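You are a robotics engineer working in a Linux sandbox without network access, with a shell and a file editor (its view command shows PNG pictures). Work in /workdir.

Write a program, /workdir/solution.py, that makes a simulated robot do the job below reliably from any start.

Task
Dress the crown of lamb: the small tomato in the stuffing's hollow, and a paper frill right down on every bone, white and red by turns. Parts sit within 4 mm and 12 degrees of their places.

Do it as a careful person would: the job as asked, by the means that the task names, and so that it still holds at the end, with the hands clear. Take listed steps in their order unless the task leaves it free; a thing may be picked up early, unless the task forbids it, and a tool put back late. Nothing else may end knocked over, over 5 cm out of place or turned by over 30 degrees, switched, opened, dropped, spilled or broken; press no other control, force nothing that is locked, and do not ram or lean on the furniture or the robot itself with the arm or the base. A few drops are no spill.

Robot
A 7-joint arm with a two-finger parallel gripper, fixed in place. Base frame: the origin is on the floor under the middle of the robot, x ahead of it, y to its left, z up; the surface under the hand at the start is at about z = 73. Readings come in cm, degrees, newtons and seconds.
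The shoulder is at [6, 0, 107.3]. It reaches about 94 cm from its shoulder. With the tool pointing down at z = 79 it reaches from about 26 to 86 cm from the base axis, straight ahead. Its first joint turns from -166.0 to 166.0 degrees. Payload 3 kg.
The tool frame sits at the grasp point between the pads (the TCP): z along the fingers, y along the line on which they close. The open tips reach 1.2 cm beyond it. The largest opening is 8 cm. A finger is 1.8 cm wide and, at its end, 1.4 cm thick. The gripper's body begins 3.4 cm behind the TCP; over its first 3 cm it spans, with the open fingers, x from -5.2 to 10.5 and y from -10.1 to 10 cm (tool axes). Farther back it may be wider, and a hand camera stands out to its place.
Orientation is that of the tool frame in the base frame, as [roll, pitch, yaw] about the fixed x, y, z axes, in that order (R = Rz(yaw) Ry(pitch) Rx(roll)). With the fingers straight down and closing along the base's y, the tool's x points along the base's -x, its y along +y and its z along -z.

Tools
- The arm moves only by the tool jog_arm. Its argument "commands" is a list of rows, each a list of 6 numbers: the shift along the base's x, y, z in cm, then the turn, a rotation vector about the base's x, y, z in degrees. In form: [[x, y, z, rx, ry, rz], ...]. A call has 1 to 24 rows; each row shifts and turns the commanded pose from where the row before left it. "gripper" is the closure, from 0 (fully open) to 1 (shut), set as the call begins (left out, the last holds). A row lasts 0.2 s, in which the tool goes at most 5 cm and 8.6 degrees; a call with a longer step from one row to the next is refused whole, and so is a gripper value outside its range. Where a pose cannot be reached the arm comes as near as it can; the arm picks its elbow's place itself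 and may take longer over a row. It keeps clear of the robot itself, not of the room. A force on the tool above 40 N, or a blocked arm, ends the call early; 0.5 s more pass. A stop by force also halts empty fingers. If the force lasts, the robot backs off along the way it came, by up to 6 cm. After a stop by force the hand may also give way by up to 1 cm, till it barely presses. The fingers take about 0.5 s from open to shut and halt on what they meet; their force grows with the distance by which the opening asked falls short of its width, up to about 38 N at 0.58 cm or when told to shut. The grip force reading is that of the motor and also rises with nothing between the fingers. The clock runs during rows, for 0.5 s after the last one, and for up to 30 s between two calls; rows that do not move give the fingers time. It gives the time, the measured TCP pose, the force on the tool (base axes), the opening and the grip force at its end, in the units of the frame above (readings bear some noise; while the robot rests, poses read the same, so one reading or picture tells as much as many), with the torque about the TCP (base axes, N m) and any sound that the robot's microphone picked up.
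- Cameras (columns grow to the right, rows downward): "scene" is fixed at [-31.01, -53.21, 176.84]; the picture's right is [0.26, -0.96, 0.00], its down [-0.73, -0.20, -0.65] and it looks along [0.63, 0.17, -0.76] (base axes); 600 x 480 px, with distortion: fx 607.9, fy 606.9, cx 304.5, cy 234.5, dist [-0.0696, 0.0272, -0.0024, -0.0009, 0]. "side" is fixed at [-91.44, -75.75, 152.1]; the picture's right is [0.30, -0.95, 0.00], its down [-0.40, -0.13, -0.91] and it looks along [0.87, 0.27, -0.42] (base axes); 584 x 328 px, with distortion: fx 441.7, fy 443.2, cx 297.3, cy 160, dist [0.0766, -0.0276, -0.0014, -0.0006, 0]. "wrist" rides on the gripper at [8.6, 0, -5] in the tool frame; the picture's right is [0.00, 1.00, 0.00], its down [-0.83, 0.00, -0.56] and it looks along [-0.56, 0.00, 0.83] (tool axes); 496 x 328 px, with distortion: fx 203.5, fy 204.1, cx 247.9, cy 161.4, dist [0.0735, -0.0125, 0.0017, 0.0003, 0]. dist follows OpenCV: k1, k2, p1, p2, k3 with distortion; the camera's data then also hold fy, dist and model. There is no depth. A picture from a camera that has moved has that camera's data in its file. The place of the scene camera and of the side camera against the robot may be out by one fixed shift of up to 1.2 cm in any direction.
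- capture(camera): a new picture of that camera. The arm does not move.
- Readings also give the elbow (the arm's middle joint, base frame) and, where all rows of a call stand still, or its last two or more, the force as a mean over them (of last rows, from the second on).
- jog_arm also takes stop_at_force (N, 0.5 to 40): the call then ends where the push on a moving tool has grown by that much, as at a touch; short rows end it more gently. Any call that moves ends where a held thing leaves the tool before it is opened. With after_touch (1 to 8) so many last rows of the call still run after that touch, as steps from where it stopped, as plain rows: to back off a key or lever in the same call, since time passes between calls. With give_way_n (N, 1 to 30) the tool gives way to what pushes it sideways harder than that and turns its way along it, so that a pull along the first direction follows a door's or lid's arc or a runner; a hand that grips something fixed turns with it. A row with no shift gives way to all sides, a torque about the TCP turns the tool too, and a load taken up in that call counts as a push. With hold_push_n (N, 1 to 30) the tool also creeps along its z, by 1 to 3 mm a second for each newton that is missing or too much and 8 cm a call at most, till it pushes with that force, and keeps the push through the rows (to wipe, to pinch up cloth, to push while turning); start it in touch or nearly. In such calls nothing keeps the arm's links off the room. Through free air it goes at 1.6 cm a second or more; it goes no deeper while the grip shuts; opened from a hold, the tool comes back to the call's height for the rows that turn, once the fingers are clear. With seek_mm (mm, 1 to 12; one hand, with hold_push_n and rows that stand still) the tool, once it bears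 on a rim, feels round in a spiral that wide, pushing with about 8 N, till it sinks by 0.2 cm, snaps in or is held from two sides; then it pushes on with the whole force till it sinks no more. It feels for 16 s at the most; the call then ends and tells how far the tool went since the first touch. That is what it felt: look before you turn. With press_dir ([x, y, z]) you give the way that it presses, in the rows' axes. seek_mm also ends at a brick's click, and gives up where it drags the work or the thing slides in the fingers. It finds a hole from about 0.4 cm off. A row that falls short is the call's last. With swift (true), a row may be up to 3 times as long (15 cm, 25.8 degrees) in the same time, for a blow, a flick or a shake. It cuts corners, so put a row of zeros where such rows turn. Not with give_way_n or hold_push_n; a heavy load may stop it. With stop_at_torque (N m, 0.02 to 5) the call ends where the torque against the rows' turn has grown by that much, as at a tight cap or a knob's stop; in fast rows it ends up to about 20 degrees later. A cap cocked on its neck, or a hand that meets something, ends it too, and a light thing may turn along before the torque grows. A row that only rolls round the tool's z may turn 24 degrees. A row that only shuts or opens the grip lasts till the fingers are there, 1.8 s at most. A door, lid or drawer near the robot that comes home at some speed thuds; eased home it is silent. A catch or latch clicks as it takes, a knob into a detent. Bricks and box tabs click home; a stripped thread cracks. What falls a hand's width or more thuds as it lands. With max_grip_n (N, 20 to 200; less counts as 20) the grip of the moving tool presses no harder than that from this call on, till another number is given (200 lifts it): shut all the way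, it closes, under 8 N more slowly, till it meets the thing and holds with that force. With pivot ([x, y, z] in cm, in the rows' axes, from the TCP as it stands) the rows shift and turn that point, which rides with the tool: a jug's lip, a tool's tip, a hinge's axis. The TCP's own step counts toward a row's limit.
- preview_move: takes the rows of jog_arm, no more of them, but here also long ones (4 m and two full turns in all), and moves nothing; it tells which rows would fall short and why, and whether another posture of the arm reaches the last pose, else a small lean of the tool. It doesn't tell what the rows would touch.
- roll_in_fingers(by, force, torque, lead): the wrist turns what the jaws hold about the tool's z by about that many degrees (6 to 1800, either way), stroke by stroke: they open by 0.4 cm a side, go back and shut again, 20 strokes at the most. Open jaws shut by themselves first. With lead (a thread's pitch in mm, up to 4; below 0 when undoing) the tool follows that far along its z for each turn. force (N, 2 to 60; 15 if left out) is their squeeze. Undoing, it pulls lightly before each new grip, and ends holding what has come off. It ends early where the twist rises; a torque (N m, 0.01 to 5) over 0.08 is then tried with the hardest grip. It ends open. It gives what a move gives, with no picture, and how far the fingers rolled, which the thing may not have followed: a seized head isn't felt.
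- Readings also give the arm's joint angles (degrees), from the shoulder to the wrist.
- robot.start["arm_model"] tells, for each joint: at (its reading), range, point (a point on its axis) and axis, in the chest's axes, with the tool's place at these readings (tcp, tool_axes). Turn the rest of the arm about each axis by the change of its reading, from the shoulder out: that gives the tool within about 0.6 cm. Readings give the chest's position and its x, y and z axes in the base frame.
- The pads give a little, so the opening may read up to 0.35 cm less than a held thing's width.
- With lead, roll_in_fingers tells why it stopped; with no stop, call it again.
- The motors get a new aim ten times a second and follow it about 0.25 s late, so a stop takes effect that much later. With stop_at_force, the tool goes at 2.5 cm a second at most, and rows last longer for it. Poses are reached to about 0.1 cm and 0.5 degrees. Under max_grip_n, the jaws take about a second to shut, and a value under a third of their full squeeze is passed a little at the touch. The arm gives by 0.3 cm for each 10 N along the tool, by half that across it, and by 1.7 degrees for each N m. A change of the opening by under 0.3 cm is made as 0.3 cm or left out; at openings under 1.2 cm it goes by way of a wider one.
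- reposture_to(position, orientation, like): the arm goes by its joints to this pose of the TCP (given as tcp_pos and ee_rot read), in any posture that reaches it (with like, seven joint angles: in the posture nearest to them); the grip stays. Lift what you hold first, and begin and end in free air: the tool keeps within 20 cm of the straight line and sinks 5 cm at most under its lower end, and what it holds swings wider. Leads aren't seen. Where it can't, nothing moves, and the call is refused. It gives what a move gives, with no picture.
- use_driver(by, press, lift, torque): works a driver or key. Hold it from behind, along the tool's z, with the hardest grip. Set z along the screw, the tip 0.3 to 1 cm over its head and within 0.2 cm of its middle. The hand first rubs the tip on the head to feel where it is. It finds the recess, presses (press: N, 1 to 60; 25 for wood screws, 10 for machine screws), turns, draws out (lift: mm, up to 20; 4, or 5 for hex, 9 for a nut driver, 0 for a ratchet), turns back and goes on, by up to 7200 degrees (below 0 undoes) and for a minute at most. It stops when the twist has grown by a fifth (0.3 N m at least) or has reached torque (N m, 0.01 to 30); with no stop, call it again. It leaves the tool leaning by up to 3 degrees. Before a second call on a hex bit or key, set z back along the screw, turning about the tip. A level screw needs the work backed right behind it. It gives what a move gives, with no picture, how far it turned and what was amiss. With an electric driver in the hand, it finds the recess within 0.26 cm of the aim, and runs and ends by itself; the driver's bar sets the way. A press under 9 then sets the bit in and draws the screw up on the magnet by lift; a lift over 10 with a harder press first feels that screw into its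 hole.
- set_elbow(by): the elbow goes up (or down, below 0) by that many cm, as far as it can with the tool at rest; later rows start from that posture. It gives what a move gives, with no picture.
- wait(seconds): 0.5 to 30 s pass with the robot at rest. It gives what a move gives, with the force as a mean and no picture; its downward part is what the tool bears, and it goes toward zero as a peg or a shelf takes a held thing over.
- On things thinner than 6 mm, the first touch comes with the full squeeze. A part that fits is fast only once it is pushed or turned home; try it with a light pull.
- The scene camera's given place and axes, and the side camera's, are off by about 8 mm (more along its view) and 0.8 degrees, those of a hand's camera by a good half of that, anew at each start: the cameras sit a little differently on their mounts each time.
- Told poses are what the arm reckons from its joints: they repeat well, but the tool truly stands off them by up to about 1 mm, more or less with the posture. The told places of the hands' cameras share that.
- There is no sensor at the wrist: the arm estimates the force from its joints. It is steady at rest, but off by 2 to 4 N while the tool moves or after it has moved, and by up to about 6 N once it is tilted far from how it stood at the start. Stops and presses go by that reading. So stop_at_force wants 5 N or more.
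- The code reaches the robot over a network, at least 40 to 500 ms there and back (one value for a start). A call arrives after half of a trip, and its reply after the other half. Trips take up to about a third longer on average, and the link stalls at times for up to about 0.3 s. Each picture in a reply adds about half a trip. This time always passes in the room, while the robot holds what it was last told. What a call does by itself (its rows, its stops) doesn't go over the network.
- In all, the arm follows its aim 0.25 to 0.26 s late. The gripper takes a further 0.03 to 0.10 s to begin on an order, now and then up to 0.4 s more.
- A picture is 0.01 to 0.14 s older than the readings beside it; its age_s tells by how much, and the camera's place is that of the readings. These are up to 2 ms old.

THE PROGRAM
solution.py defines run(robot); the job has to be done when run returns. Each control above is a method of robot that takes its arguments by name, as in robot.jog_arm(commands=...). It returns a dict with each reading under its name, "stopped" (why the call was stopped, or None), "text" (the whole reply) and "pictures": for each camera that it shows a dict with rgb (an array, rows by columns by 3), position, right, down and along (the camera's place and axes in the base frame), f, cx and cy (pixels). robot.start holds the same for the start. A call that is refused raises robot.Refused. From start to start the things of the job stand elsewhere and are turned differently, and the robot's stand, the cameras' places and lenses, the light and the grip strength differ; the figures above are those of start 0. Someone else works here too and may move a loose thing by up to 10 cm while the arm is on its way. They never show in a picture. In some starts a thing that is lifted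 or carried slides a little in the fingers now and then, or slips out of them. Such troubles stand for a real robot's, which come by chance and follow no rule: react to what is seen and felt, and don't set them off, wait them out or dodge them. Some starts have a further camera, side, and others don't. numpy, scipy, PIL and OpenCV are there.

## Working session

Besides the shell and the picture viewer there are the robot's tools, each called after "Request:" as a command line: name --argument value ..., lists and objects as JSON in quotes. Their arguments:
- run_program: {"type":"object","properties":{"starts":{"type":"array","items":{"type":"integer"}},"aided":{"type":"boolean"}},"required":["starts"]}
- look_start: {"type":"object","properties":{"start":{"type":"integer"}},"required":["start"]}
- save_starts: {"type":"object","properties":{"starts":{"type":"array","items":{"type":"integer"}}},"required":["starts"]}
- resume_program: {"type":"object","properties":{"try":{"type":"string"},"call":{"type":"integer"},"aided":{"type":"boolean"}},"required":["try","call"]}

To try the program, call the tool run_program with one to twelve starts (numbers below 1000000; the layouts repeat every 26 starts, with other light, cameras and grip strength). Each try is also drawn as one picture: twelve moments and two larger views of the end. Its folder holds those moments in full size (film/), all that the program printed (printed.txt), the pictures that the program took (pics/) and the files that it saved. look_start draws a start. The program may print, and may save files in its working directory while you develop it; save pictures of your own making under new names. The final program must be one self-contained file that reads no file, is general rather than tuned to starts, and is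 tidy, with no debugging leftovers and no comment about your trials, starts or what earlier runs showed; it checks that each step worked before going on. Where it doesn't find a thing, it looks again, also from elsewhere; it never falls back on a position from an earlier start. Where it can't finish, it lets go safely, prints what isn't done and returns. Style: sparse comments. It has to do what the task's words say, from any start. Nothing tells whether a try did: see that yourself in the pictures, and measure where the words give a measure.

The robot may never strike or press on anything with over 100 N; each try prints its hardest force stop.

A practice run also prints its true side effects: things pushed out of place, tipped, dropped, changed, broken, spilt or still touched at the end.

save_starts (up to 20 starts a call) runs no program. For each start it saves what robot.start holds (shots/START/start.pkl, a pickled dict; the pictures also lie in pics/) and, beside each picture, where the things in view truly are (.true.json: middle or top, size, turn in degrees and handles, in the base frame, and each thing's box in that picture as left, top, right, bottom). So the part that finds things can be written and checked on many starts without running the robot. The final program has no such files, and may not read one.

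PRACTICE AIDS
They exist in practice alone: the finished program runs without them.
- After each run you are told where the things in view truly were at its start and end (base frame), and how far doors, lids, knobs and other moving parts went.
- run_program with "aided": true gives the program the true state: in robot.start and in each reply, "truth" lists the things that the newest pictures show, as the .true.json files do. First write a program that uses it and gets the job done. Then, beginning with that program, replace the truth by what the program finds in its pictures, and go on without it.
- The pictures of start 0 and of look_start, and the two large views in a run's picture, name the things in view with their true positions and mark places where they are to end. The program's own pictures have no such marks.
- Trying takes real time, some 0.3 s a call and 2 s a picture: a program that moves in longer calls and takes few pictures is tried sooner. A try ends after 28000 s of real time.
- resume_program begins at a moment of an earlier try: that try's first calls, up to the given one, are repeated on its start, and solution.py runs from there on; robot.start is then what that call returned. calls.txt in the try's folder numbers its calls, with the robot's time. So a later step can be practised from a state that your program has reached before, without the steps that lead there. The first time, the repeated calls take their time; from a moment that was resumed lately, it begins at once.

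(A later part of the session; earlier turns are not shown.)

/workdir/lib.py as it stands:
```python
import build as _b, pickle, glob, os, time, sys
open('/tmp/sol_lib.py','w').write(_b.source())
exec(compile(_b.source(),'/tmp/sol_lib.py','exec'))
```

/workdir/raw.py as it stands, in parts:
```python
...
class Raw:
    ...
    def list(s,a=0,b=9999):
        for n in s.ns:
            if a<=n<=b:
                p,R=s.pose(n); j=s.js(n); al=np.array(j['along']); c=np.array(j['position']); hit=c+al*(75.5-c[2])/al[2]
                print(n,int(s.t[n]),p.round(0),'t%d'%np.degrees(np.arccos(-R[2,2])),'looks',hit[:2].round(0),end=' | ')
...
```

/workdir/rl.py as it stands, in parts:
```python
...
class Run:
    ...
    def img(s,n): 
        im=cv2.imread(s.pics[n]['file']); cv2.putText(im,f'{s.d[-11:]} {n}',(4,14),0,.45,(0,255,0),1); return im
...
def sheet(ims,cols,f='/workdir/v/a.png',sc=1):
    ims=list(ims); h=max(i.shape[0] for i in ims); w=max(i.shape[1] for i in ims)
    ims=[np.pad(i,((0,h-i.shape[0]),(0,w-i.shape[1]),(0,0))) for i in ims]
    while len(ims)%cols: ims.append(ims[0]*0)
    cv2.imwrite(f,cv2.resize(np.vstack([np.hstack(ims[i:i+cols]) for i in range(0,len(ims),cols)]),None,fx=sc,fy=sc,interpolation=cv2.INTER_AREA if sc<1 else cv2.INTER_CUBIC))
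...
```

```bash
cd /workdir && cat src/e_room.py src/a_geom.py; cat rl.py raw.py
```

```text
class Level:
    def __init__(self, height):
        self.height = height

    def distance(self, points):
        return points[..., 2] - self.height


class Upright:
    """A wall or a leaning card that rises from a straight line on the table."""

    def __init__(self, point, facing, ends, views, crown):
        self.point, self.along = point, np.cross(UP, facing)
        self.normal, self.ends, self.behind = facing, (-np.inf, np.inf), WALL_GAP
        along, up = np.meshgrid(np.arange(max(ends[0], -30), min(ends[1], 30), 0.4), np.arange(3, 18, 0.4))
        best = 0.75
        for lean in np.radians(np.arange(0, 50, 2)):
            slope = np.cos(lean) * UP - np.sin(lean) * facing
            match = likeness(point + along[..., None] * self.along + up[..., None] * slope, views, crown)
            if match > best:
                best, self.normal, self.ends, self.behind = match, np.cross(self.along, slope), ends, 0

    def distance(self, points):
        offset = points - self.point
        along, ahead = offset @ self.along, offset @ self.normal + self.behind
        beside = np.maximum(self.ends[0] - along, along - self.ends[1])
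        return np.hypot(np.maximum(ahead, 0), np.maximum(beside, 0)) + np.minimum(np.maximum(ahead, beside), 0)


def likeness(sheet, views, crown):
    """How well the views agree on a print that lies on this sheet of points."""
    prints = []
    for view in views:
        uv = view.project(sheet)
        light = sample(view.light, uv)
        prints.append(((view.shows(uv) & ~crown.hides(view.at, sheet)) * (blur(light, 1) - blur(light, 5))).ravel())
    prints = np.array(prints)
    products, powers = prints @ prints.T, prints ** 2 @ (prints != 0).T
    pairs = np.triu_indices(len(views), 1)
    return products[pairs].sum() / (np.sqrt(powers * powers.T)[pairs].sum() + 0.002 * prints.shape[1])


class Room:
    """The bare table round the crown, and the uprights that bound it."""
    STEP = 0.5

    def __init__(self, views, crown, shoulder):
        span = np.arange(-60, 60.1, self.STEP)
        self.cells = crown.platter + np.stack([*np.meshgrid(span, span, indexing='ij'), np.zeros((len(span),) * 2)], -1)
        off_platter = norm(self.cells - crown.platter) > PLATTER_RADIUS + 1
        wood = weights = slope = 0
        for view in views:
            uv = view.project(self.cells)
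            seen = view.shows(uv) & ~crown.hides(view.at, self.cells) & off_platter
            weight = ndi.binary_erosion(seen, iterations=2) * unit(view.at - self.cells)[..., 2] ** 3
            warmth = blur(sample(np.minimum(view.hues()[0], 1.1), uv), 0.8)
            rise = np.stack([*np.gradient(warmth), np.zeros(seen.shape)], -1) / 0.07
            slope = slope + (weight / np.maximum(norm(rise), 1))[..., None] * rise
            wood, weights = wood + weight * sample(view.wood, uv), weights + weight
        self.seen = weights > 0.04
        self.bare = self.seen & (wood > 0.6 * weights)
        self.slope = slope / (weights[..., None] + 0.01)
        self.uprights = [Upright(point, facing, ends, views, crown) for point, facing, ends in self.borders()
                         if min((shoulder - point) @ facing, (crown.platter - point) @ facing) > PLATTER_RADIUS - 1]

    def look_up(self, grid, points):
        index = np.round((points - self.cells[0, 0])[..., :2] / self.STEP).astype(int)
        return grid[tuple(np.moveaxis(np.clip(index, 0, len(grid) - 1), -1, 0))]

    def borders(self):
        """Long straight lines at which the wood ends: a point, the direction toward the wood, and the two ends."""
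        strong = norm(self.slope) > 0.6
        points, inward = self.cells[strong], unit(self.slope[strong])
        facings = level(np.arange(0.0, 360))
        for _ in range(10):
            bins = np.round((points - self.cells[0, 0]) @ facings.T + 200).astype(int)
            aligned = facings @ inward.T > 0.96
            votes = [np.bincount(column[chosen], minlength=400) for column, chosen in zip(bins.T, aligned)]
            angle, offset = np.unravel_index(np.argmax(votes), (360, 400))
            on = (bins[:, angle] == offset) & aligned[angle]
            if on.sum() < 50:
                return
            for _ in range(3):
                point = points[on].mean(0)
                facing = np.linalg.svd(points[on, :2] - point[:2], full_matrices=False)[2][1]
                facing = np.append(facing * np.sign(facing @ facings[angle, :2]), 0)
                on = (abs((points - point) @ facing) < 1.3) & (inward @ facing > 0.93)
            points, inward = points[~on], inward[~on]
            along = np.arange(-60, 60.0, self.STEP)
            line = point + along[:, None] * np.cross(UP, facing)
            present = self.look_up(self.slope, line) @ facing > 0.4
            runs, _ = ndi.label(~ndi.binary_opening(self.look_up(self.seen, line) & ~present, iterations=4))
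            lengths = np.bincount(runs, present & (runs > 0)) * self.STEP
            span = along[runs == lengths.argmax()]
            if lengths.max() > 25:
                yield point, facing, (span[0], span[-1])


class Board:
    """The board with pegs on which the frills are kept."""

    def __init__(self, values):
        self.values = np.array(values, float)
        self.middle, self.axes = np.append(values[:2], TABLE), turn(values[2] * UP)

    def outline(self, eye=None):
        """Points along the upper edges or, on the sides that face an eye, along the lower ones."""
        normals = np.repeat(level(np.arange(0.0, 360, 90)), 12, 0)
        square = normals + np.tile(np.linspace(-0.9, 0.9, 12), 4)[:, None] * np.cross(UP, normals)
        points, normals = self.middle + square * [*BOARD_HALF, 0] @ self.axes.T, normals @ self.axes.T
        facing = np.zeros(len(points), bool) if eye is None else ((eye - points) * normals).sum(1) > 0
        return points + np.outer(~facing, BOARD_TOP * UP), normals

    def balls(self):
        pegs = np.array([[x, y, z] for x, y in PEG_GRID for z in (PEG_TOP - 1, PEG_TOP - 0.3)])
        return self.middle + pegs @ self.axes.T, np.full(len(pegs), 0.4)

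    def distance(self, points):
        beyond = abs((points - self.middle) @ self.axes) - [*BOARD_HALF, BOARD_TOP]
        return norm(np.maximum(beyond, 0)) + np.minimum(beyond.max(-1), 0)


def find_board(views, crown):
    """The board as a rectangle that is lighter than what lies round it; None if none stands out."""
    span, margin = np.arange(-60, 60.1, 0.5), 29
    cells = crown.platter + grid(span, span, [BOARD_TOP]).reshape(len(span), len(span), 3)
    slope = weights = 0
    for view in views:
        uv = view.project(cells)
        wooden = view.shows(uv) & (sample(view.wood, uv) > 0) & ~crown.hides(view.at, cells)
        weight = ndi.binary_erosion(wooden) * unit(view.at - cells)[..., 2] ** 3
        rise = np.stack(np.gradient(blur(sample(view.light, uv), 0.7)), -1) / 0.06
        slope, weights = slope + (weight / np.maximum(norm(rise), 1))[..., None] * rise, weights + weight
    slope, middles = slope / (weights[..., None] + 0.1), cells[margin:-margin, margin:-margin]
    best, board, size = 0.45, None, len(middles)
    for angle in np.arange(0.0, 180, 2):
        points, normals = Board([0, 0, angle]).outline()
        index = np.round(2 * points[:, :2]).astype(int).reshape(4, -1, 2) + margin
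        sides = [-np.mean([slope[i:i + size, j:j + size] for i, j in side], 0) @ normal[:2]
                 for side, normal in zip(index, normals[::12])]
        score = np.sort(np.stack(sides, -1)) @ [0.3, 0.3, 0.2, 0.2]
        if score.max() > best:
            best, board = score.max(), Board([*middles.reshape(-1, 3)[np.argmax(score), :2], angle])
    note(' ok board', score=best)
    return board and Board(fit_outline(lambda values, view: Board(values).outline(view.at), board.values, views,
                                       (0.6, 0.45, 0.3, 0.2), lambda values: values - board.values)[0])
"""Dress a crown of lamb: the tomato into the hollow, then white and red frills on alternate bones.

Lengths are in cm and angles in degrees, in the base frame unless said otherwise.
"""
import itertools
from contextlib import contextmanager, suppress
from functools import cache, cached_property

import cv2
import numpy as np
from scipy import ndimage as ndi
from scipy.optimize import linear_sum_assignment
from scipy.spatial import cKDTree
from scipy.spatial.distance import cdist
from scipy.spatial.transform import Rotation

TABLE = 73.0
UP = np.array([0.0, 0.0, 1.0])

# Sizes of the things; heights are over the table.
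PLATTER_RADIUS, PLATTER_RIM = 13.0, 2.0
BONE_RING, BONE_TOP, BONE_LEAN, BONE_RADIUS = 8.35, 14.32, 16.0, 0.46
FRILL_LENGTH, TUBE_RADIUS, HEAD_RADIUS, HEAD_AT, SEAT_DEPTH = 4.8, 0.78, 1.28, 4.0, 3.05
LYING_SLOPE = 7.0
TOMATO_RADIUS, TOMATO_MIDDLE, HOLLOW = 2.25, 1.8, 9.1
BOARD_HALF, BOARD_TOP, PEG_TOP = np.array([11.5, 8.25]), 1.0, 2.6
PEG_GRID = np.array([[x, y] for x in (-8.7, -2.9, 2.9, 8.7) for y in (-5.6, 0.0, 5.6)])
CLUTTER_HEIGHT, WALL_GAP = 17.0, 1.0
COLOURS = ('tomato', 'white', 'red')
LIFT, DROP = 7.0, 0.15

# The hand as boxes in the tool frame, by lowest and highest corner; a finger's y counts from its pad.
FINGER_BOXES = np.array([[[-0.9, 0.0, -0.9], [0.9, 1.45, 1.2]], [[-0.95, 0.3, -1.6], [0.95, 1.9, -0.9]],
                         [[-1.0, 0.6, -2.3], [1.0, 2.3, -1.6]], [[-1.1, 0.8, -4.2], [1.1, 2.65, -2.3]]])
HAND_BOXES = np.array([[[-2.1, -10.2, -5.5], [2.1, 10.2, -3.4]], [[-3.0, -10.3, -11.0], [3.0, 10.3, -5.0]],
                       [[-5.3, -1.6, -8.3], [-2.9, 1.6, -4.5]], [[7.5, -1.3, -8.5], [11.1, 1.3, -5.0]],
                       [[3.0, -1.0, -10.0], [8.3, 1.0, -7.0]], [[-4.2, -9.0, -16.0], [4.2, 10.5, -11.0]]])

# Pixels by which each colour seems to spread past its true border.
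EDGE_BLEED = {'white': 0.5, 'red': -0.55, 'tomato': 0.0}


class Trouble(Exception):
    """A step could not be done."""


class NoWay(Trouble):
    """The arm has not moved, because it cannot get there."""


def norm(v):
    return np.sqrt(np.einsum('...i,...i', v, v))


def unit(v):
    v = np.asarray(v, float)
    return v / np.maximum(norm(v), 1e-9)[..., None]


def level(azimuth):
    a = np.radians(azimuth)
    return np.stack([np.cos(a), np.sin(a), np.zeros_like(a)], -1)


def bearing(v):
    return np.degrees(np.arctan2(v[..., 1], v[..., 0]))


def wrap(angle):
    return (angle + 180) % 360 - 180


def turn(rotvec):
    rotvec = np.asarray(rotvec, float)
    flat = Rotation.from_rotvec(rotvec.reshape(-1, 3), degrees=True).as_matrix()
    return flat.reshape(rotvec.shape + (3,))


def turn_between(start, end):
    """Rotation vector that takes one orientation to another."""
    delta = end @ np.swapaxes(start, -1, -2)
    flat = Rotation.from_matrix(delta.reshape(-1, 3, 3)).as_rotvec(degrees=True)
    return flat.reshape(delta.shape[:-1])


def frame(z, x_hint):
    z, x = np.broadcast_arrays(unit(z), np.asarray(x_hint, float))
    x = unit(x - z * (x * z).sum(-1, keepdims=True))
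    return np.stack([x, np.cross(z, x), z], -1)


def square_to(axis, angles):
    """Unit vectors at right angles to an axis."""
    axes = frame(axis, UP if abs(axis[2]) < 0.9 else [1.0, 0.0, 0.0])
    return level(angles) @ axes.T


def corners(boxes):
    return boxes[..., np.array(list(np.ndindex(2, 2, 2))), np.arange(3)]


def finger_corners(gap):
    one = corners(FINGER_BOXES) + [0, gap / 2, 0]
    return np.concatenate([one, one * [1, -1, 1]])


def hand_corners(gap):
    return np.concatenate([finger_corners(gap), corners(HAND_BOXES)]).reshape(-1, 3)


def grid(*spans):
    return np.stack(np.meshgrid(*spans, indexing='ij'), -1).reshape(-1, len(spans))


def snapped(points, step):
    """The distinct nodes of a grid that lie nearest to the points."""
    return np.unique(np.round(points / step), axis=0) * step


def away_from(points, centres, radii):
    """Distance from each point to the nearest of the balls."""
    radii, distance = np.broadcast_to(radii, len(centres)), np.full(len(points), np.inf)
    for radius in np.unique(radii):
        distance = np.minimum(distance, cKDTree(centres[radii == radius]).query(points)[0] - radius)
    return distance


def note(*words, **named):
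    pass
from lib import *
import json
class Run:
    def __init__(s,name):
        s.d=glob.glob(f'/workdir/runs/{name}')[0]; s.start,s.log=pickle.load(open(s.d+'/log.pkl','rb'))
        F=sorted((f for f in glob.glob(s.d+'/pics/*.png') if '/000_' not in f),key=lambda f:int(f.split('/')[-1].split('_')[0]))
        P=[e for e in s.log if e['kind']=='pic']; assert len(P)==len(F),(len(P),len(F))
        s.pics={e['n']:dict(e,file=f) for e,f in zip(P,F)}; s.notes=[e for e in s.log if e['kind']=='note']
        sc=[e['scene'] for e in s.notes if 'scene' in e]; s.scene=sc[0]; s.crown=Crown(s.scene['crown'])
    def pose(s,n):
        L=s.pics[n]['last']; return np.array(L['tcp_pos']),Rotation.from_euler('xyz',L['ee_rot'],degrees=True).as_matrix(),L['finger_gap']
    def view(s,n):
        e=s.pics[n]; j=json.load(open(e['file'][:-4]+'.json')); j['rgb']=cv2.imread(e['file'])[...,::-1].copy(); v=View(j)
        p,R,g=s.pose(n); v.correct(s.scene['mount']); v.hide(finger_corners(g)@R.T+p,7); v.sort_colours(s.scene['wood']); v.n=n; return v
    def img(s,n): 
        im=cv2.imread(s.pics[n]['file']); cv2.putText(im,f'{s.d[-11:]} {n}',(4,14),0,.45,(0,255,0),1); return im
    def truth(s,n,name=('paper frill','small tomato')): return [t for t in s.pics[n]['truth'] if t['name'] in name]
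    def tagged(s,tag): return [e for e in s.notes if e['tag']==tag]
def gray(a,lo,hi): return cv2.cvtColor(np.clip((a-lo)/(hi-lo)*255,0,255).astype('u1'),cv2.COLOR_GRAY2BGR)
def sheet(ims,cols,f='/workdir/v/a.png',sc=1):
    ims=list(ims); h=max(i.shape[0] for i in ims); w=max(i.shape[1] for i in ims)
    ims=[np.pad(i,((0,h-i.shape[0]),(0,w-i.shape[1]),(0,0))) for i in ims]
    while len(ims)%cols: ims.append(ims[0]*0)
    cv2.imwrite(f,cv2.resize(np.vstack([np.hstack(ims[i:i+cols]) for i in range(0,len(ims),cols)]),None,fx=sc,fy=sc,interpolation=cv2.INTER_AREA if sc<1 else cv2.INTER_CUBIC))
def thing(d): return Tomato(d['head']) if d['colour']=='tomato' else Frill(d['colour'],d['head'],d['axis'])
def runs(*pats): return [Run(d.split('/')[-1]) for p in pats for d in sorted(glob.glob(f'/workdir/runs/{p}*')) if os.path.exists(d+'/log.pkl')]
if __name__=='__main__':
    ims=[]
    for a in sys.argv[3:]:
        r,ns=a.split(':'); R=Run(r); ims+=[R.img(int(n)) for n in ns.split(',')]
    sheet(ims,int(sys.argv[1]),sc=float(sys.argv[2]))
from lib import *
import json
from rl import sheet, gray
class Raw:
    """Pictures of a run without a log."""
    def __init__(s,name):
        s.d='/workdir/runs/'+name
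        F=sorted((f for f in glob.glob(s.d+'/pics/*.png') if '/000_' not in f),key=lambda f:int(f.split('/')[-1].split('_')[0]))
        C=[l.split() for l in open(s.d+'/calls.txt')]; P=[(int(c[0]),float(c[1])) for c in C if c[-1]=='capture']; assert len(P)==len(F),(len(P),len(F))
        s.files={n:f for (n,t),f in zip(P,F)}; s.t=dict(P); s.ns=list(s.files); s.mount=np.zeros(6); s.wood=None
        j=s.js(s.ns[0]); s.eye_at=np.array([8.6,0,-5]); s.eye_axes=Rotation.from_matrix(np.array([[0,1,0],[-.83,0,-.56],[-.56,0,.83]]).T).as_matrix()
    def js(s,n): return json.load(open(s.files[n][:-4]+'.json'))
    def pose(s,n):
        j=s.js(n); A=Rotation.from_matrix(np.column_stack([j['right'],j['down'],j['along']])).as_matrix(); R=A@s.eye_axes.T
        return np.array(j['position'])-R@s.eye_at,R
    def view(s,n,gap=8):
        j=s.js(n); j['rgb']=cv2.imread(s.files[n])[...,::-1].copy(); v=View(j); p,R=s.pose(n); v.correct(s.mount); v.hide(finger_corners(gap)@R.T+p,7)
        if s.wood: v.sort_colours(s.wood)
        v.n=n; return v
    def img(s,n):
        im=cv2.imread(s.files[n]); cv2.putText(im,f'{s.d[-11:]} {n}',(4,14),0,.45,(0,255,0),1); return im
    def list(s,a=0,b=9999):
        for n in s.ns:
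            if a<=n<=b:
                p,R=s.pose(n); j=s.js(n); al=np.array(j['along']); c=np.array(j['position']); hit=c+al*(75.5-c[2])/al[2]
                print(n,int(s.t[n]),p.round(0),'t%d'%np.degrees(np.arccos(-R[2,2])),'looks',hit[:2].round(0),end=' | ')
    def crown_sets(s):
        """Runs of six pictures that find_crown took."""
        P=[s.pose(n)[0] for n in s.ns]; out=[]
        for i in range(len(P)-5):
            if abs(P[i][2]-105)<.6 and all(abs(p[2]-97)<.6 for p in P[i+1:i+6]): out.append(s.ns[i:i+6])
        return out
    def calibrate(s,ns,known=False):
        V=[s.view(n) for n in ns]; spot=s.pose(ns[1])[0]*[1,1,0]+TABLE*UP
        c,m,share=fit_crown(V,spot,s.mount,100 if known else 1.5)
        if not known:
            s.mount,s.crown,s.wood=m,c,wood_warmth(V,c)
            for v in V: v.sort_colours(s.wood)
        return c,m,share,V
```

```bash
cd /workdir && for s in 116 127 125; do echo "=== $s"; python - <<EOF
from rl import *
R=Run('044_start$s')
for e in R.log:
    if e['kind']=='note' and e['tag'] in('TROUBLE',): print(e['n'],e['tag'],e.get('words'))
    if e['kind'] not in('note','pic') and e.get('stopped'): print(e['n'],e['kind'],e['stopped'],e.get('tcp_pos'),e.get('ee_rot'))
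print([ (e['kind'],list(e.keys())) for e in R.log[:3]])
EOF
done; cat dev/log.py
```

```text
=== 116
[('pic', ['kind', 'n', 'camera', 'truth', 'last']), ('pic', ['kind', 'n', 'camera', 'truth', 'last']), ('pic', ['kind', 'n', 'camera', 'truth', 'last'])]
=== 127
=== 125


import pickle, time, sys
class Spy:
    def __init__(s,robot): s.r=robot; s.start=robot.start; s.Refused=robot.Refused; s.log=[]; s.last=robot.start; s.n=0; s.truth=[]; s.known={}; s.pic=0; s.t0=time.time(); s.f=open('notes.txt','w')
    def __getattr__(s,name):
        def call(**kw):
            s.n+=1
            r=getattr(s.r,name)(**kw)
            if name=='capture':
                s.truth=r.get('truth',[]); s.pic=s.n
                s.log.append(dict(kind='pic',n=s.n,camera=kw['camera'],truth=s.truth,last={k:v for k,v in s.last.items() if k not in('pictures','truth','text')}))
            elif 'tcp_pos' in r:
                s.last=r
                if r.get('stopped') and not ('row 9' in r['stopped'] and 'force' in r['stopped']) or 'sound' in r.get('text','').lower() or 'heard' in r.get('text','').lower(): s.f.write(f"   call {s.n} {name} {str(r.get('stopped'))[:48]} at {r['tcp_pos']} {[l for l in r['text'].splitlines() if 'sound' in l.lower() or 'heard' in l.lower()]}\n")
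            return r
        return call
    def save(s): pickle.dump(({k:v for k,v in s.start.items() if k!='pictures'},s.log),open('log.pkl','wb'))
def plain(v):
    if isinstance(v,(Frill,Tomato)): return dict(colour=v.colour,head=v.head,axis=v.axis)
    if isinstance(v,Move): return dict(thing=plain(v.thing),goal=plain(v.goal),bone=v.bone,grip=dict(vars(v.grip)),taken=v.taken,left=v.left,cost=v.cost)
    if isinstance(v,Scene): return dict(crown=v.crown.values,mount=v.arm.mount,wood=v.wood,loose=[plain(t) for t in v.loose],seated={b:plain(t) for b,t in v.seated.items()},tomato=v.tomato and plain(v.tomato))
    return v
def nearest(p,name=('paper frill','small tomato')):
    T=[t for t in SPY.truth if t['name'] in name]
    return min(T,key=lambda t:norm(np.array(t['centre'])-p)) if T else None
def note(*words,skip=False,**kw):
    if skip: return
    s=SPY; L=s.last; out=[str(w) for w in words]
    R=Rotation.from_euler('xyz',L['ee_rot'],degrees=True).as_matrix(); P=np.array(L['tcp_pos'])
    s.log.append(dict(kind='note',tag=str(words[0]),pic=s.pic,**{k:plain(v) for k,v in kw.items()}))
    for k,v in kw.items():
        if isinstance(v,Move):
            g=v.grip
            if words[0]=='move':
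                a=np.degrees(np.arctan2(g.axes[0,2],-g.axes[2,2])); tilt=lambda R:np.degrees(np.arccos(-R[2,2]))
                kind='skew%.0f'%np.degrees(np.arcsin(g.axes[1,2])) if g.cost>=1 and len(g.shut)>2 and g.shut[-1]<2 else 'tube' if g.shut[0]<2 else 'head'
                out.append(f"{v.thing.colour} {v.thing.middle.round(1)} ax{v.thing.axis.round(2)} {kind} a{a:.0f} t{tilt(v.taken[1]):.0f}/{tilt(v.left[1]):.0f} ->{v.bone if v.bone is not None else v.goal.middle.round(1)} c{v.cost:.1f}")
            else:
                h=v.goal if words[0] in('left','checked') else g.held(v.thing,P,R); t=nearest(h.middle)
                if t: out.append(f"true-exp {((t['centre']-h.middle)@(np.eye(3) if h is v.goal else R)).round(2)} tilt {t['tilt']}/{np.degrees(np.arccos(min(h.axis[2],1))):.0f}")
                out.append(f"gap {L['finger_gap']} f {L['grasp_force']}")
        elif isinstance(v,(Frill,Tomato)):
            t=nearest(v.middle); out.append(f"{k} {(v.middle-t['centre']).round(2) if t else v.middle.round(2)}")
        elif isinstance(v,Scene): out.append(f"loose {[len(v.lying(c)) for c in COLOURS]} wanted {[v.wanted(c) for c in COLOURS]} board {v.board is not None} clutter {len(v.clutter[0]) if v.clutter else None}")
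        elif isinstance(v,(float,np.floating,np.ndarray)): out.append(f"{k} {np.round(np.float64(v),2)}")
        else: out.append(f"{k} {v}")
    s.f.write(f"{s.pic:4d} t{L['t']:.0f}/{time.time()-s.t0:.0f} "+' '.join(out)+'\n'); s.f.flush()
_run=run
def run(robot):
    global SPY
    SPY=Spy(robot)
    try: _run(SPY)
    finally: SPY.save()Traceback (most recent call last):
  File "<stdin>", line 4, in <module>
KeyError: 'n'
Traceback (most recent call last):
  File "<stdin>", line 4, in <module>
KeyError: 'n'
```

```bash
cd /workdir && for s in 116 127 125; do echo "=== $s"; grep -n -B6 -A6 -E "TROUBLE|call " runs/044_start$s/notes.txt | grep -v examined | cut -c1-170 | head -60; done
```

```text
=== 116
112- 435 t706/609   guess red [75.2 47.4 74.1] [-0.97  0.22  0.12] share 0.57
113- 435 t706/609   guess red [75.2 47.3 74.1] [-0.96  0.26  0.12] share 0.56
115- 441 t715/614 surveyed loose [0, 0, 1] wanted [0, 0, 1] board True clutter 910
116- 441 t715/626 move red [75.  47.4 74.1] ax[ 0.81 -0.58  0.12] skew-54 a50 t28/28 ->[ 37.1 -31.   74.2] c10.5
117- 447 t735/634 hover thing [75.01 47.42 74.09] seen [75.2  47.36 74.09] share 0.35 fill 1.0
118:   call 463 jog_arm stopped in row 1: the force on the tool passed i at [75.02, 46.96, 75.03] []
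119- 447 t758/644 gripped gap 2.46 f 6.2
121- 486 t793/668 move red [ 36.9 -31.   74.1] ax[ 0.76 -0.64  0.12] head a-38 t46/39 ->5 c1.7
122- 490 t799/671 hover thing [ 36.92 -31.01  74.09] seen [ 36.88 -31.04  74.09] share 0.59 fill 1.0
123- 490 t807/675 gripped gap 2.42 f 8.4
124- 506 t826/689 arrived gap 2.38 f 8.3
=== 127
10-  64 t83/108   guess red [73.9 22.3 76.6] [ 0.12  0.11 -0.99] share 0.45
11-  64 t83/109   guess white [62.2 11.6 75.2] [-0.09 -0.85  0.53] share 0.59
13-  72 t112/123 surveyed loose [1, 6, 6] wanted [1, 6, 6] board True clutter 789
14-  72 t112/123 move tomato [ 62.9 -21.4  74.8] ax[0. 0. 1.] head a0 t0/0 ->[64.7 -3.1 84.1] c1.4
15-  76 t120/127 hover thing [ 62.86 -21.37  74.82] seen [ 62.9  -21.5   74.82] share 0.59 fill 0.8
16:   call 80 jog_arm stopped in row 1: the held thing left the tool;  at [62.86, -21.4, 75.66] []
17-  76 t129/132 gripped gap 4.42 f 2.4
18- 105 t175/169 crown [64.65 -3.06 -0.21 64.67 -3.01] [-0.24 -0.14  0.93 -0.38  0.32 -0.15] 0.72
19- 105 t175/169  ok tomato share 0.75 off [ 0.05 -0.15  0.04]
20- 105 t175/196 move white [56.2 27.8 76.4] ax[ 0. -0.  1.] head a0 t0/16 ->0 c0.0
21- 110 t197/205 hover thing [56.15 27.82 76.4 ] seen [56.28 27.61 76.4 ] share 0.46 fill 0.9
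22- 110 t204/209 gripped gap 2.42 f 11.8
--
43- 178 t328/318 left gap 3.6 f 0.1
44- 178 t328/322 move white [55.1 33.9 75.4] ax[-0. -0.  1.] head a45 t45/32 ->6 c0.4
45- 183 t340/327 hover thing [55.07 33.89 75.4 ] seen [54.99 33.76 75.4 ] share 0.28 fill 1.0
46- 183 t345/330 gripped gap 2.42 f 11.9
47- 190 t355/338 arrived gap 2.42 f 11.5
48- 190 t355/338  ok stands clear 1.69
49:   call 192 jog_arm stopped in row 10: the force on the tool changed at [56.22, -2.79, 88.73] []
50- 196 t365/347 left gap 3.62 f 0.0
51- 196 t365/352 move white [62.2 11.7 75. ] ax[-0.07 -0.85  0.52] head a-60 t7/60 ->4 c3.2
52- 200 t379/358 hover thing [62.17 11.7  75.03] seen [62.2  11.76 75.03] share 0.49 fill 0.84
53- 200 t386/361 gripped gap 2.42 f 11.2
54- 214 t407/377 arrived gap 2.4 f 11.4
55- 214 t407/377  ok stands clear 1.32
--
82- 296 t566/492 hover thing [63.05 35.54 75.4 ] seen [63.   35.44 75.4 ] share 0.61 fill 0.87
83- 296 t573/495 gripped gap 2.4 f 11.7
84- 307 t584/503 arrived gap 2.4 f 11.7
85- 307 t584/503  ok stands clear 1.63
86- 312 t592/510 left gap 3.6 f 0.1
87- 312 t592/534 move red [80.2 32.9 75.4] ax[-0. -0.  1.] skew-28 a-5 t28/28 ->[ 38.7 -33.   75.6] c3.7
88:   call 314 jog_arm stopped in row 13: the force on the tool passed  at [79.72, 30.71, 85.27] []
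89: 312 t608/539 TROUBLE the arm was stopped on its way
90:   call 315 jog_arm stopped in row 3: the arm was blocked; the comma at [79.71, 30.79, 88.79] []
91- 334 t642/573 crown [64.69 -3.1  -0.45 64.68 -3.01] [-0.25 -0.11  0.93 -0.39  0.32 -0.15] 0.68
92- 334 t642/573  ok seat 0 white red -1.0 share 0.38 up 0.16 off 0.19
93- 334 t642/573  ok seat 1 red red 0.98 share 0.66 up 0.09 off 0.13
94- 334 t642/573  ok seat 2 white red -1.0 share 0.57 up 0.19 off 0.2
95- 334 t642/573  ok seat 3 red red 1.0 share 0.72 up 0.12 off 0.18
96- 334 t642/573  ok seat 4 white red -1.0 share 0.57 up 0.12 off 0.17
=== 125
77- 297 t505/437 gripped gap 2.43 f 10.7
78- 308 t514/444 arrived gap 2.42 f 11.1
79- 308 t514/444  ok stands clear 1.42
80- 313 t522/449 left gap 3.62 f 0.0
81- 313 t522/459 move red [85.4 34.2 75.4] ax[-0. -0.  1.] skew-28 a0 t28/28 ->[ 36.5 -33.9  75.6] c4.6
82- 317 t537/466 hover thing [85.43 34.2  75.4 ] seen [85.45 34.24 75.4 ] share 0.57 fill 1.0
83:   call 318 jog_arm stopped in row 13: the force on the tool changed at [85.24, 34.56, 79.18] []
84:   call 319 jog_arm stopped in row 3: the force on the tool changed  at [85.33, 34.6, 79.28] []
85: 317 t543/468 TROUBLE the hand met something on its way down
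86- 334 t565/482 crown [64.63  2.16  0.17 64.58  2.12] [ 0.55 -0.26 -0.07 -0.14  0.11 -0.01] 0.72
87- 334 t565/482  ok seat 0 white red -1.0 share 0.38 up 0.13 off 0.32
88- 334 t565/482  ok seat 1 red red 0.91 share 0.67 up 0.09 off 0.16
89- 334 t565/482  ok seat 2 white red -1.0 share 0.52 up 0.14 off 0.24
90- 334 t565/482  ok seat 3 red red 0.99 share 0.74 up 0.1 off 0.13
91- 334 t565/482  ok seat 4 white red -1.0 share 0.49 up 0.18 off 0.22
```

```bash
cd /workdir && ls runs/044_start127 runs/044_start127/film; sed -n 310,320p runs/044_start127/calls.txt; cat runs/044_start127/printed.txt; python - <<EOF
from rl import *
R=Run('044_start127'); Q=Run('044_start125')
print(sorted(R.pics)); print(sorted(Q.pics))
EOF
cat src/i_scene.py
```

```text
runs/044_start127:
calls.txt
film
film.png
log.pkl
notes.txt
pics
printed.txt
solution.py

runs/044_start127/film:
00_0s.png
01_26s.png
02_62s.png
03_100s.png
04_146s.png
05_188s.png
06_274s.png
07_344s.png
08_472s.png
09_586s.png
10_767s.png
11_844s.png
310 590.0 s jog_arm
311 592.1 s jog_arm
312 592.4 s capture
313 604.2 s jog_arm
314 607.5 s jog_arm
315 609.1 s jog_arm
316 610.5 s jog_arm
317 611.8 s jog_arm
318 613.2 s jog_arm
319 615.5 s jog_arm
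320 618.1 s jog_arm
Looking again: the arm was stopped on its way.
The crown is dressed.
[2, 5, 7, 9, 11, 13, 16, 18, 20, 22, 24, 26, 28, 30, 32, 35, 37, 39, 41, 43, 45, 47, 49, 51, 54, 56, 58, 60, 62, 64, 67, 70, 72, 76, 94, 97, 99, 101, 103, 105, 110, 120, 125, 128, 139, 144, 148, 156, 161, 165, 173, 178, 183, 190, 196, 200, 214, 219, 223, 234, 239, 244, 254, 259, 263, 270, 275, 278, 286, 291, 296, 307, 312, 323, 326, 328, 330, 332, 334, 337, 339, 341, 343, 345, 347, 349, 351, 353, 356, 358, 360, 362, 364, 366, 368, 370, 372, 375, 377, 379, 381, 383, 385, 390, 405, 407, 409, 412, 420, 425, 427, 430, 432, 434, 436, 438]
[3, 7, 9, 11, 13, 15, 18, 20, 22, 24, 26, 28, 31, 33, 35, 38, 40, 42, 46, 48, 50, 52, 54, 56, 58, 60, 62, 65, 67, 69, 73, 77, 80, 84, 98, 101, 103, 105, 107, 109, 114, 123, 128, 132, 144, 149, 152, 161, 166, 170, 181, 186, 190, 199, 204, 208, 216, 221, 225, 235, 240, 244, 250, 255, 258, 269, 274, 277, 288, 293, 297, 308, 313, 317, 323, 326, 328, 330, 332, 334, 337, 339, 341, 343, 345, 347, 350, 352, 354, 356, 358, 360, 363, 365, 367, 370, 372, 374, 377, 379, 381, 383, 385, 387, 389, 391, 393, 397, 399, 401, 403, 405, 407, 409, 411, 413, 419, 435, 437, 441, 444, 452, 457, 459, 462, 464, 466, 468, 471]


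class Scene:
    """What is known of the table, and the looking that keeps it up to date."""

    def __init__(self, arm):
        self.arm, self.chain = arm, arm.chain
        self.crown = self.room = self.board = self.wood = self.clutter = self.tomato = None
        self.loose, self.seated, self.failed, self.slack, self.play = [], {}, [], 0.0, 0.27

    def known(self):
        return [thing for thing in (self.tomato, *self.seated.values(), *self.loose) if thing]

    def space(self, without=None):
        solids = [Level(TABLE + CLUTTER_HEIGHT if self.clutter is None else TABLE)]
        solids += (self.room.uprights if self.room else []) + [thing for thing in (self.crown, self.board) if thing]
        balls = [thing.balls() for thing in (self.crown, self.board, *self.known()) if thing and thing is not without]
        return Space(self.chain, solids, balls + ([self.clutter] if self.clutter else []), self.failed, self.slack)

    def wanted(self, colour):
        """How many things of a colour are not yet in place."""
        if colour == 'tomato':
            return int(self.tomato is None)
        return 6 - sum(frill.colour == colour for frill in self.seated.values())

    def lying(self, colour):
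        return [thing for thing in self.loose if thing.colour == colour]

    def missing(self, colour):
        return self.wanted(colour) > len(self.lying(colour))

    def undone(self):
        parts = ['the tomato is not in the hollow'] * self.wanted('tomato')
        parts += [f'{12 - len(self.seated)} of the bones have no frill right down'] * (len(self.seated) < 12)
        turns = {(bone + (frill.colour == 'red')) % 2 for bone, frill in self.seated.items()}
        return parts + ['the colours do not go by turns'] * (len(turns) > 1)

    def look(self):
        view = self.arm.look()
        if self.wood:
            view.sort_colours(self.wood)
        return view

    def spot_crown(self):
        """Rough place of the crown; the hand is turned aside for another look if need be."""
        arm = self.arm
        views = [View(picture) for picture in arm.robot.start['pictures'].values()]
        place, tool = arm.place, arm.turn
        for swing in (-15, 15, -30, None):
            spot, score = max(map(spot_crown, views), key=lambda found: found[1])
            if score > 0.5:
                return spot
            if swing is not None:
                arm.travel(self.space(), turn(swing * UP) @ place + 8 * UP, turn(swing * UP) @ tool)
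                views = [arm.look('scene'), arm.look()]
        raise Trouble('the crown was not found')

    def find_crown(self):
        """Look at the crown from all round: where it stands, and what is on it."""
        arm, known = self.arm, self.crown
        spot = known.platter if known else self.spot_crown()
        heading = bearing(spot - self.chain.shoulder)
        arm.travel(self.space(), spot + 32 * UP, frame(-UP, -level(heading)))
        views = [self.look()]
        spot = find_platter(views, spot, 12 if known else 8)
        for extra in (0, 35):
            for yaw, lean in ((-90, 0.15), (-20, -0.2), (20, 0.15), (90, 0.15), (165, 0.0)):
                ahead = level(heading + yaw + extra)
                arm.travel(self.space(), spot + 24 * UP, frame(lean * ahead - UP, -ahead))
                views.append(self.look())
            crown, mount, share = fit_crown(views, spot, arm.mount, 100 if known else 1.5)
            note('crown', crown.values.round(2), mount.round(2), round(share, 2))
            if share > (0.55 if known else 0.65):
                break
        if share < 0.45:
            raise Trouble('the bones were not found')
        if not known or cdist(crown.tips, known.tips).min(1).max() > 0.2:
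            self.crown = crown
        if not known:
            arm.mount, self.wood = mount, wood_warmth(views, crown)
            for view in views:
                view.sort_colours(self.wood)
            self.room = Room(views, crown, self.chain.shoulder)
        self.read_crown(views)
        return views

    def read_crown(self, views):
        """Note the frills on the bones and the tomato in the hollow; what sits askew counts as loose."""
        crown, self.seated, self.tomato = self.crown, {}, None
        self.loose = [thing for thing in self.loose if thing.middle[2] < TABLE + 8]
        for bone in np.flatnonzero(dressed_bones(views, crown)):
            redness = np.median([filled(crown.frill(bone, 'red'), view) for view in views])
            frill = crown.frill(bone, 'red' if redness > 0 else 'white')
            seen, share = measured(frill, views, crown, None)
            note(' ok seat', bone, frill.colour, red=redness, share=share, up=(seen.head - frill.head) @ frill.axis, off=norm(seen.head - frill.head))
            if share > 0.4 and (seen.head - frill.head) @ frill.axis > 0.4:
                self.loose.append(frill.put(seen.head, frill.axis))
            else:
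                self.seated[bone] = frill
        tomato, share = measured(Tomato(crown.hollow), views, crown, None)
        note(' ok tomato', share=share, off=tomato.middle - crown.hollow)
        if share > 0.45 and norm((tomato.middle - crown.hollow)[:2]) < (0.38 if self.seated else self.play):
            self.tomato = tomato
        elif share > 0.45:
            self.loose.append(tomato)
            self.play = min(self.play + 0.04, 0.38)

    def low_among_clutter(self, places, turns, targets):
        """Whether the hand would be low near unknown things, among which a glass may stand unseen."""
        low = (places[:, 2:] + turns[:, 2] @ hand_corners(8).T).min(1) < TABLE + CLUTTER_HEIGHT
        if self.clutter:
            others = self.clutter[0][away_from(self.clutter[0], targets, 0) > 6]
            low &= away_from(places[:, :2], others[:, :2], 0) < 24
        return low

    def stations(self, targets, distance, elevations):
        """Reachable and free poses from which the hand's camera looks at one of the targets."""
        index, azimuth, elevation, roll = grid(np.arange(len(targets)), np.arange(0.0, 360, 45), elevations,
                                               np.arange(0.0, 360, 45)).T
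        back = np.cos(np.radians(elevation))[:, None] * level(azimuth) + np.outer(np.sin(np.radians(elevation)), UP)
        eyes, axes = targets[index.astype(int)] + distance * back, frame(-back, level(roll))
        places, turns = self.arm.tool_for_eye(eyes, axes)
        good = np.flatnonzero((turns[:, 2, 2] < -0.65) & ~self.low_among_clutter(places, turns, targets))
        if not len(good):
            return eyes[good], axes[good], np.zeros((0, 7))
        joints, reached = self.chain.inverse(places[good], turns[good])
        usable = reached & (strain(joints) < 1) & (self.space().room(joints, self.arm.gap) > 2)
        return eyes[good[usable]], axes[good[usable]], joints[usable]

    def effort(self, joints):
        return 0.006 * abs(joints - self.arm.joints).max(1) + strain(joints)

    def look_from(self, eye, axes):
        """A list with the picture from this pose; empty if the arm cannot get there."""
        try:
            self.arm.travel(self.space(), *self.arm.tool_for_eye(eye, axes))
        except NoWay:
            return []
        return [self.look()]

    def look_beside(self, view):
        """Two more pictures, from a step to the side and a step up or down in the picture."""
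        arm, space, others = self.arm, self.space(), []
        place, tool = arm.place, arm.turn
        for side in unit(view.axes.T[:2] * [1, 1, 0]):
            places = place + np.outer([2.5, -2.5], side)
            joints, reached = self.chain.inverse(places, np.array([tool, tool]), arm.joints)
            arm.straight(places[np.argmax(np.minimum(space.room(joints, arm.gap), 3) + 3 * reached - strain(joints))])
            others.append(self.look())
        return others

    def covers(self, eye, axes, points):
        """Whether a camera at this pose would show each point well."""
        local = (points - eye) @ axes
        x, y = (local[:, :2] / np.maximum(local[:, 2:], 0.1)).T
        inside = (abs(x) < 0.9) & (y > -0.6) & ((y < 0.15) | ((y < 0.6) & (abs(x) < 0.15)))
        return inside & (unit(eye - points)[:, 2] > 0.75) & ~self.crown.hides(eye, points)

    def table_spots(self, step):
        """Places on the table, within the arm's reach, at which a thing may lie."""
        span = np.arange(-46, 46.1, step)
        spots = self.crown.platter + grid(span, span, [0.0])
        radius = norm(spots - self.crown.platter)
        open_table = ndi.binary_dilation(self.room.bare, iterations=6)
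        good = (radius > 9) & ((radius < 15) | (radius < 48) & self.room.look_up(open_table, spots))
        good &= norm((spots - self.chain.shoulder)[:, :2]) < 93
        for upright in self.room.uprights:
            good &= upright.distance(spots) > 0
        return spots[good]

    def tour(self):
        """Pictures of the table, each from where most is to be seen that the earlier ones left out."""
        cells = self.table_spots(3) + 3 * UP
        need = np.exp(-norm(cells - self.crown.middle) / 40)
        eyes, axes, joints = self.stations(self.table_spots(11.5), 32, [68.0, 86.0])
        cover = np.array([self.covers(eye, tool, cells) for eye, tool in zip(eyes, axes)]).reshape(-1, len(cells))
        unused = np.ones(len(eyes), bool)
        while unused.any():
            best = np.argmax(np.where(unused, cover @ need / need.sum() - 0.05 * self.effort(joints), -9))
            need, unused = need * np.where(cover[best], 0.3, 1), unused & (norm(eyes - eyes[best]) > 8)
            yield from self.look_from(eyes[best], axes[best])

    def find_loose(self, crown_views):
        """Find the things that are not yet in place, and what else stands about."""
        mains, others, points, examined = [], [], np.zeros((0, 3)), []
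        self.arm.grip(8)
        for view in self.tour():
            beside = self.look_beside(view)
            mains, others = mains + [view], others + beside
            points = np.concatenate([points, raised_points(view, beside)])
            if len(mains) == 8:
                self.loose = [thing for thing in self.loose if thing.middle[2] > TABLE + 8]
            elif len(mains) not in (12, 16):
                continue
            self.board = find_board(mains, self.crown)
            guesses = self.take_stock(mains, mains + others, self.table_candidates(points))
            guesses += self.take_stock(crown_views, crown_views, self.crown_candidates())
            self.map_clutter(mains + others, points)
            for guess, share in sorted(guesses, key=lambda pair: -pair[1]):
                fresh = len(examined) < len(mains) and all(norm(guess.head - head) > 2 for head in examined)
                likely = (share > 0.45 or len(mains) == 16) and not overlap(guess, self.known())
                if fresh and likely and self.missing(guess.colour):
                    examined.append(guess.head)
                    self.examine(guess)
            self.map_clutter(mains + others, points)
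            if len(mains) == 16 or not any(map(self.missing, COLOURS)):
                return

    def table_candidates(self, points):
        return snapped((snapped(points, 1.0)[:, None] + grid(*[np.arange(-1, 1.1, 0.5)] * 3)).reshape(-1, 3), 0.5)

    def crown_candidates(self):
        span = np.arange(-13, 13.1, 0.5)
        return self.crown.middle + grid(span, span, np.concatenate([np.arange(1.5, 5, 0.5), np.arange(9.5, 16, 0.5)]))

    def open_spots(self, spots):
        """Those of the spots at which the middle of a loose thing could be."""
        crown, height = self.crown, spots[:, 2] - TABLE
        spots = spots[(height > 0.9) & ((height < 6.5) | (height < 16) & (norm((spots - crown.middle)[:, :2]) < 9))]
        for solid in (crown, *self.room.uprights):
            spots = spots[solid.distance(spots) > 0.3]
        for thing in (crown, *self.known()):
            spots = spots[away_from(spots, *thing.balls()) > 0.6]
        return spots

    def take_stock(self, mains, views, spots):
        """Note the things that the views leave no doubt of, and give the doubtful ones with their support."""
        guesses = []
        for colour in filter(self.missing, COLOURS):
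            for thing, share in find_things(colour, mains, views, self.crown, self.board, self.open_spots(spots)):
                if thing.sure and self.missing(colour) and not overlap(thing, self.known()):
                    self.loose.append(thing)
                else:
                    guesses.append((thing, share))
                note('  guess', colour, thing.middle.round(1), thing.axis.round(2), share=share, skip=share <= 0.4 or thing.sure)
        return guesses

    def examine(self, guess):
        """Look at a doubtful thing from near by and from three sides, and note it if it is one."""
        for distance in (19, 26, 31):
            eyes, axes, joints = self.stations(guess.middle[None], distance, [55.0, 68.0, 82.0])
            free = np.array([not self.crown.hides(eye, guess.inside()).any() for eye in eyes], bool)
            rays = unit(eyes - guess.middle)
            if free.any() and (rays[free] @ rays[free].T).min() < 0.85:
                break
        else:
            return False
        views, apart = [], np.where(free, 0.6, -9)
        for _ in range(6):
            if len(views) < 3:
                best = np.argmax(apart + 0.3 * rays[:, 2] - 0.15 * self.effort(joints))
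                views += self.look_from(eyes[best], axes[best])
                apart = np.minimum(apart, norm(rays - rays[best]))
        spots = self.open_spots(guess.head + grid(*[np.arange(-3.2, 3.3, 0.4)] * 3))
        for thing, share in find_things(guess.colour, views, views, self.crown, self.board, spots)[:1]:
            note('  examined', thing.colour, thing.middle.round(1), thing.axis.round(2), round(share, 2))
            if share > 0.42 and not overlap(thing, self.known()):
                self.loose.append(thing)
                return True
        return False

    def map_clutter(self, views, points):
        """Columns of balls under the raised points that no known thing accounts for."""
        crown = self.crown
        points = points[(norm((points - crown.platter)[:, :2]) > PLATTER_RADIUS + 1.5) & (points[:, 2] > TABLE + 0.8)]
        for thing in self.loose:
            points = points[away_from(points, *thing.balls()) > 1.8]
        for solid in filter(None, [self.board, *self.room.uprights]):
            points = points[solid.distance(points) > 2.8]
        wooden = seen = 0
        for view in views:
            uv = view.project(points)
            shown = view.shows(uv) & ~crown.hides(view.at, points)
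            wooden, seen = wooden + shown * sample(view.wood, uv), seen + shown
        points = points[(wooden < 0.6 * seen) | (points[:, 2] < TABLE + 2.2)]
        points = points[cKDTree(points).query_ball_point(points, 1.5, return_length=True) > 15]
        columns = snapped((snapped(points, 1.4)[:, None] - np.outer(np.arange(0, 21, 1.4), UP)).reshape(-1, 3), 1.4)
        columns = columns[columns[:, 2] > TABLE]
        self.clutter = columns, np.full(len(columns), 0.9)

    def free_spots(self, count):
        """Places on bare wood, in easy reach and well clear of everything, to put a thing down."""
        space, spots = self.space(), self.table_spots(2)
        spots = spots[self.room.look_up(ndi.binary_erosion(self.room.bare, iterations=8), spots)]
        clear = away_from(spots + 2 * UP, space.centres, space.radii)
        if self.board:
            clear = np.minimum(clear, self.board.distance(spots))
        score = np.minimum(clear, 11) + 0.3 * np.minimum(space.from_solids(spots + 24 * UP), 24)
        score -= 0.25 * abs(norm((spots - self.chain.shoulder)[:, :2]) - 54)
        chosen, free = [], clear > 5
        while free.any() and len(chosen) < count:
            chosen.append(spots[np.argmax(np.where(free, score, -np.inf))])
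            free &= norm(spots - chosen[-1]) > 12
        return chosen
```

```bash
cd /workdir && python - <<EOF
from rl import *
R=Run('044_start127'); Q=Run('044_start125')
a=cv2.imread('runs/044_start127/film/09_586s.png'); print(a.shape)
b=cv2.imread('runs/044_start125/film/'+sorted(os.listdir('runs/044_start125/film'))[8])
sheet([a,b,R.img(390),Q.img(317)],2)
EOF
```

```text
(400, 640, 3)
```

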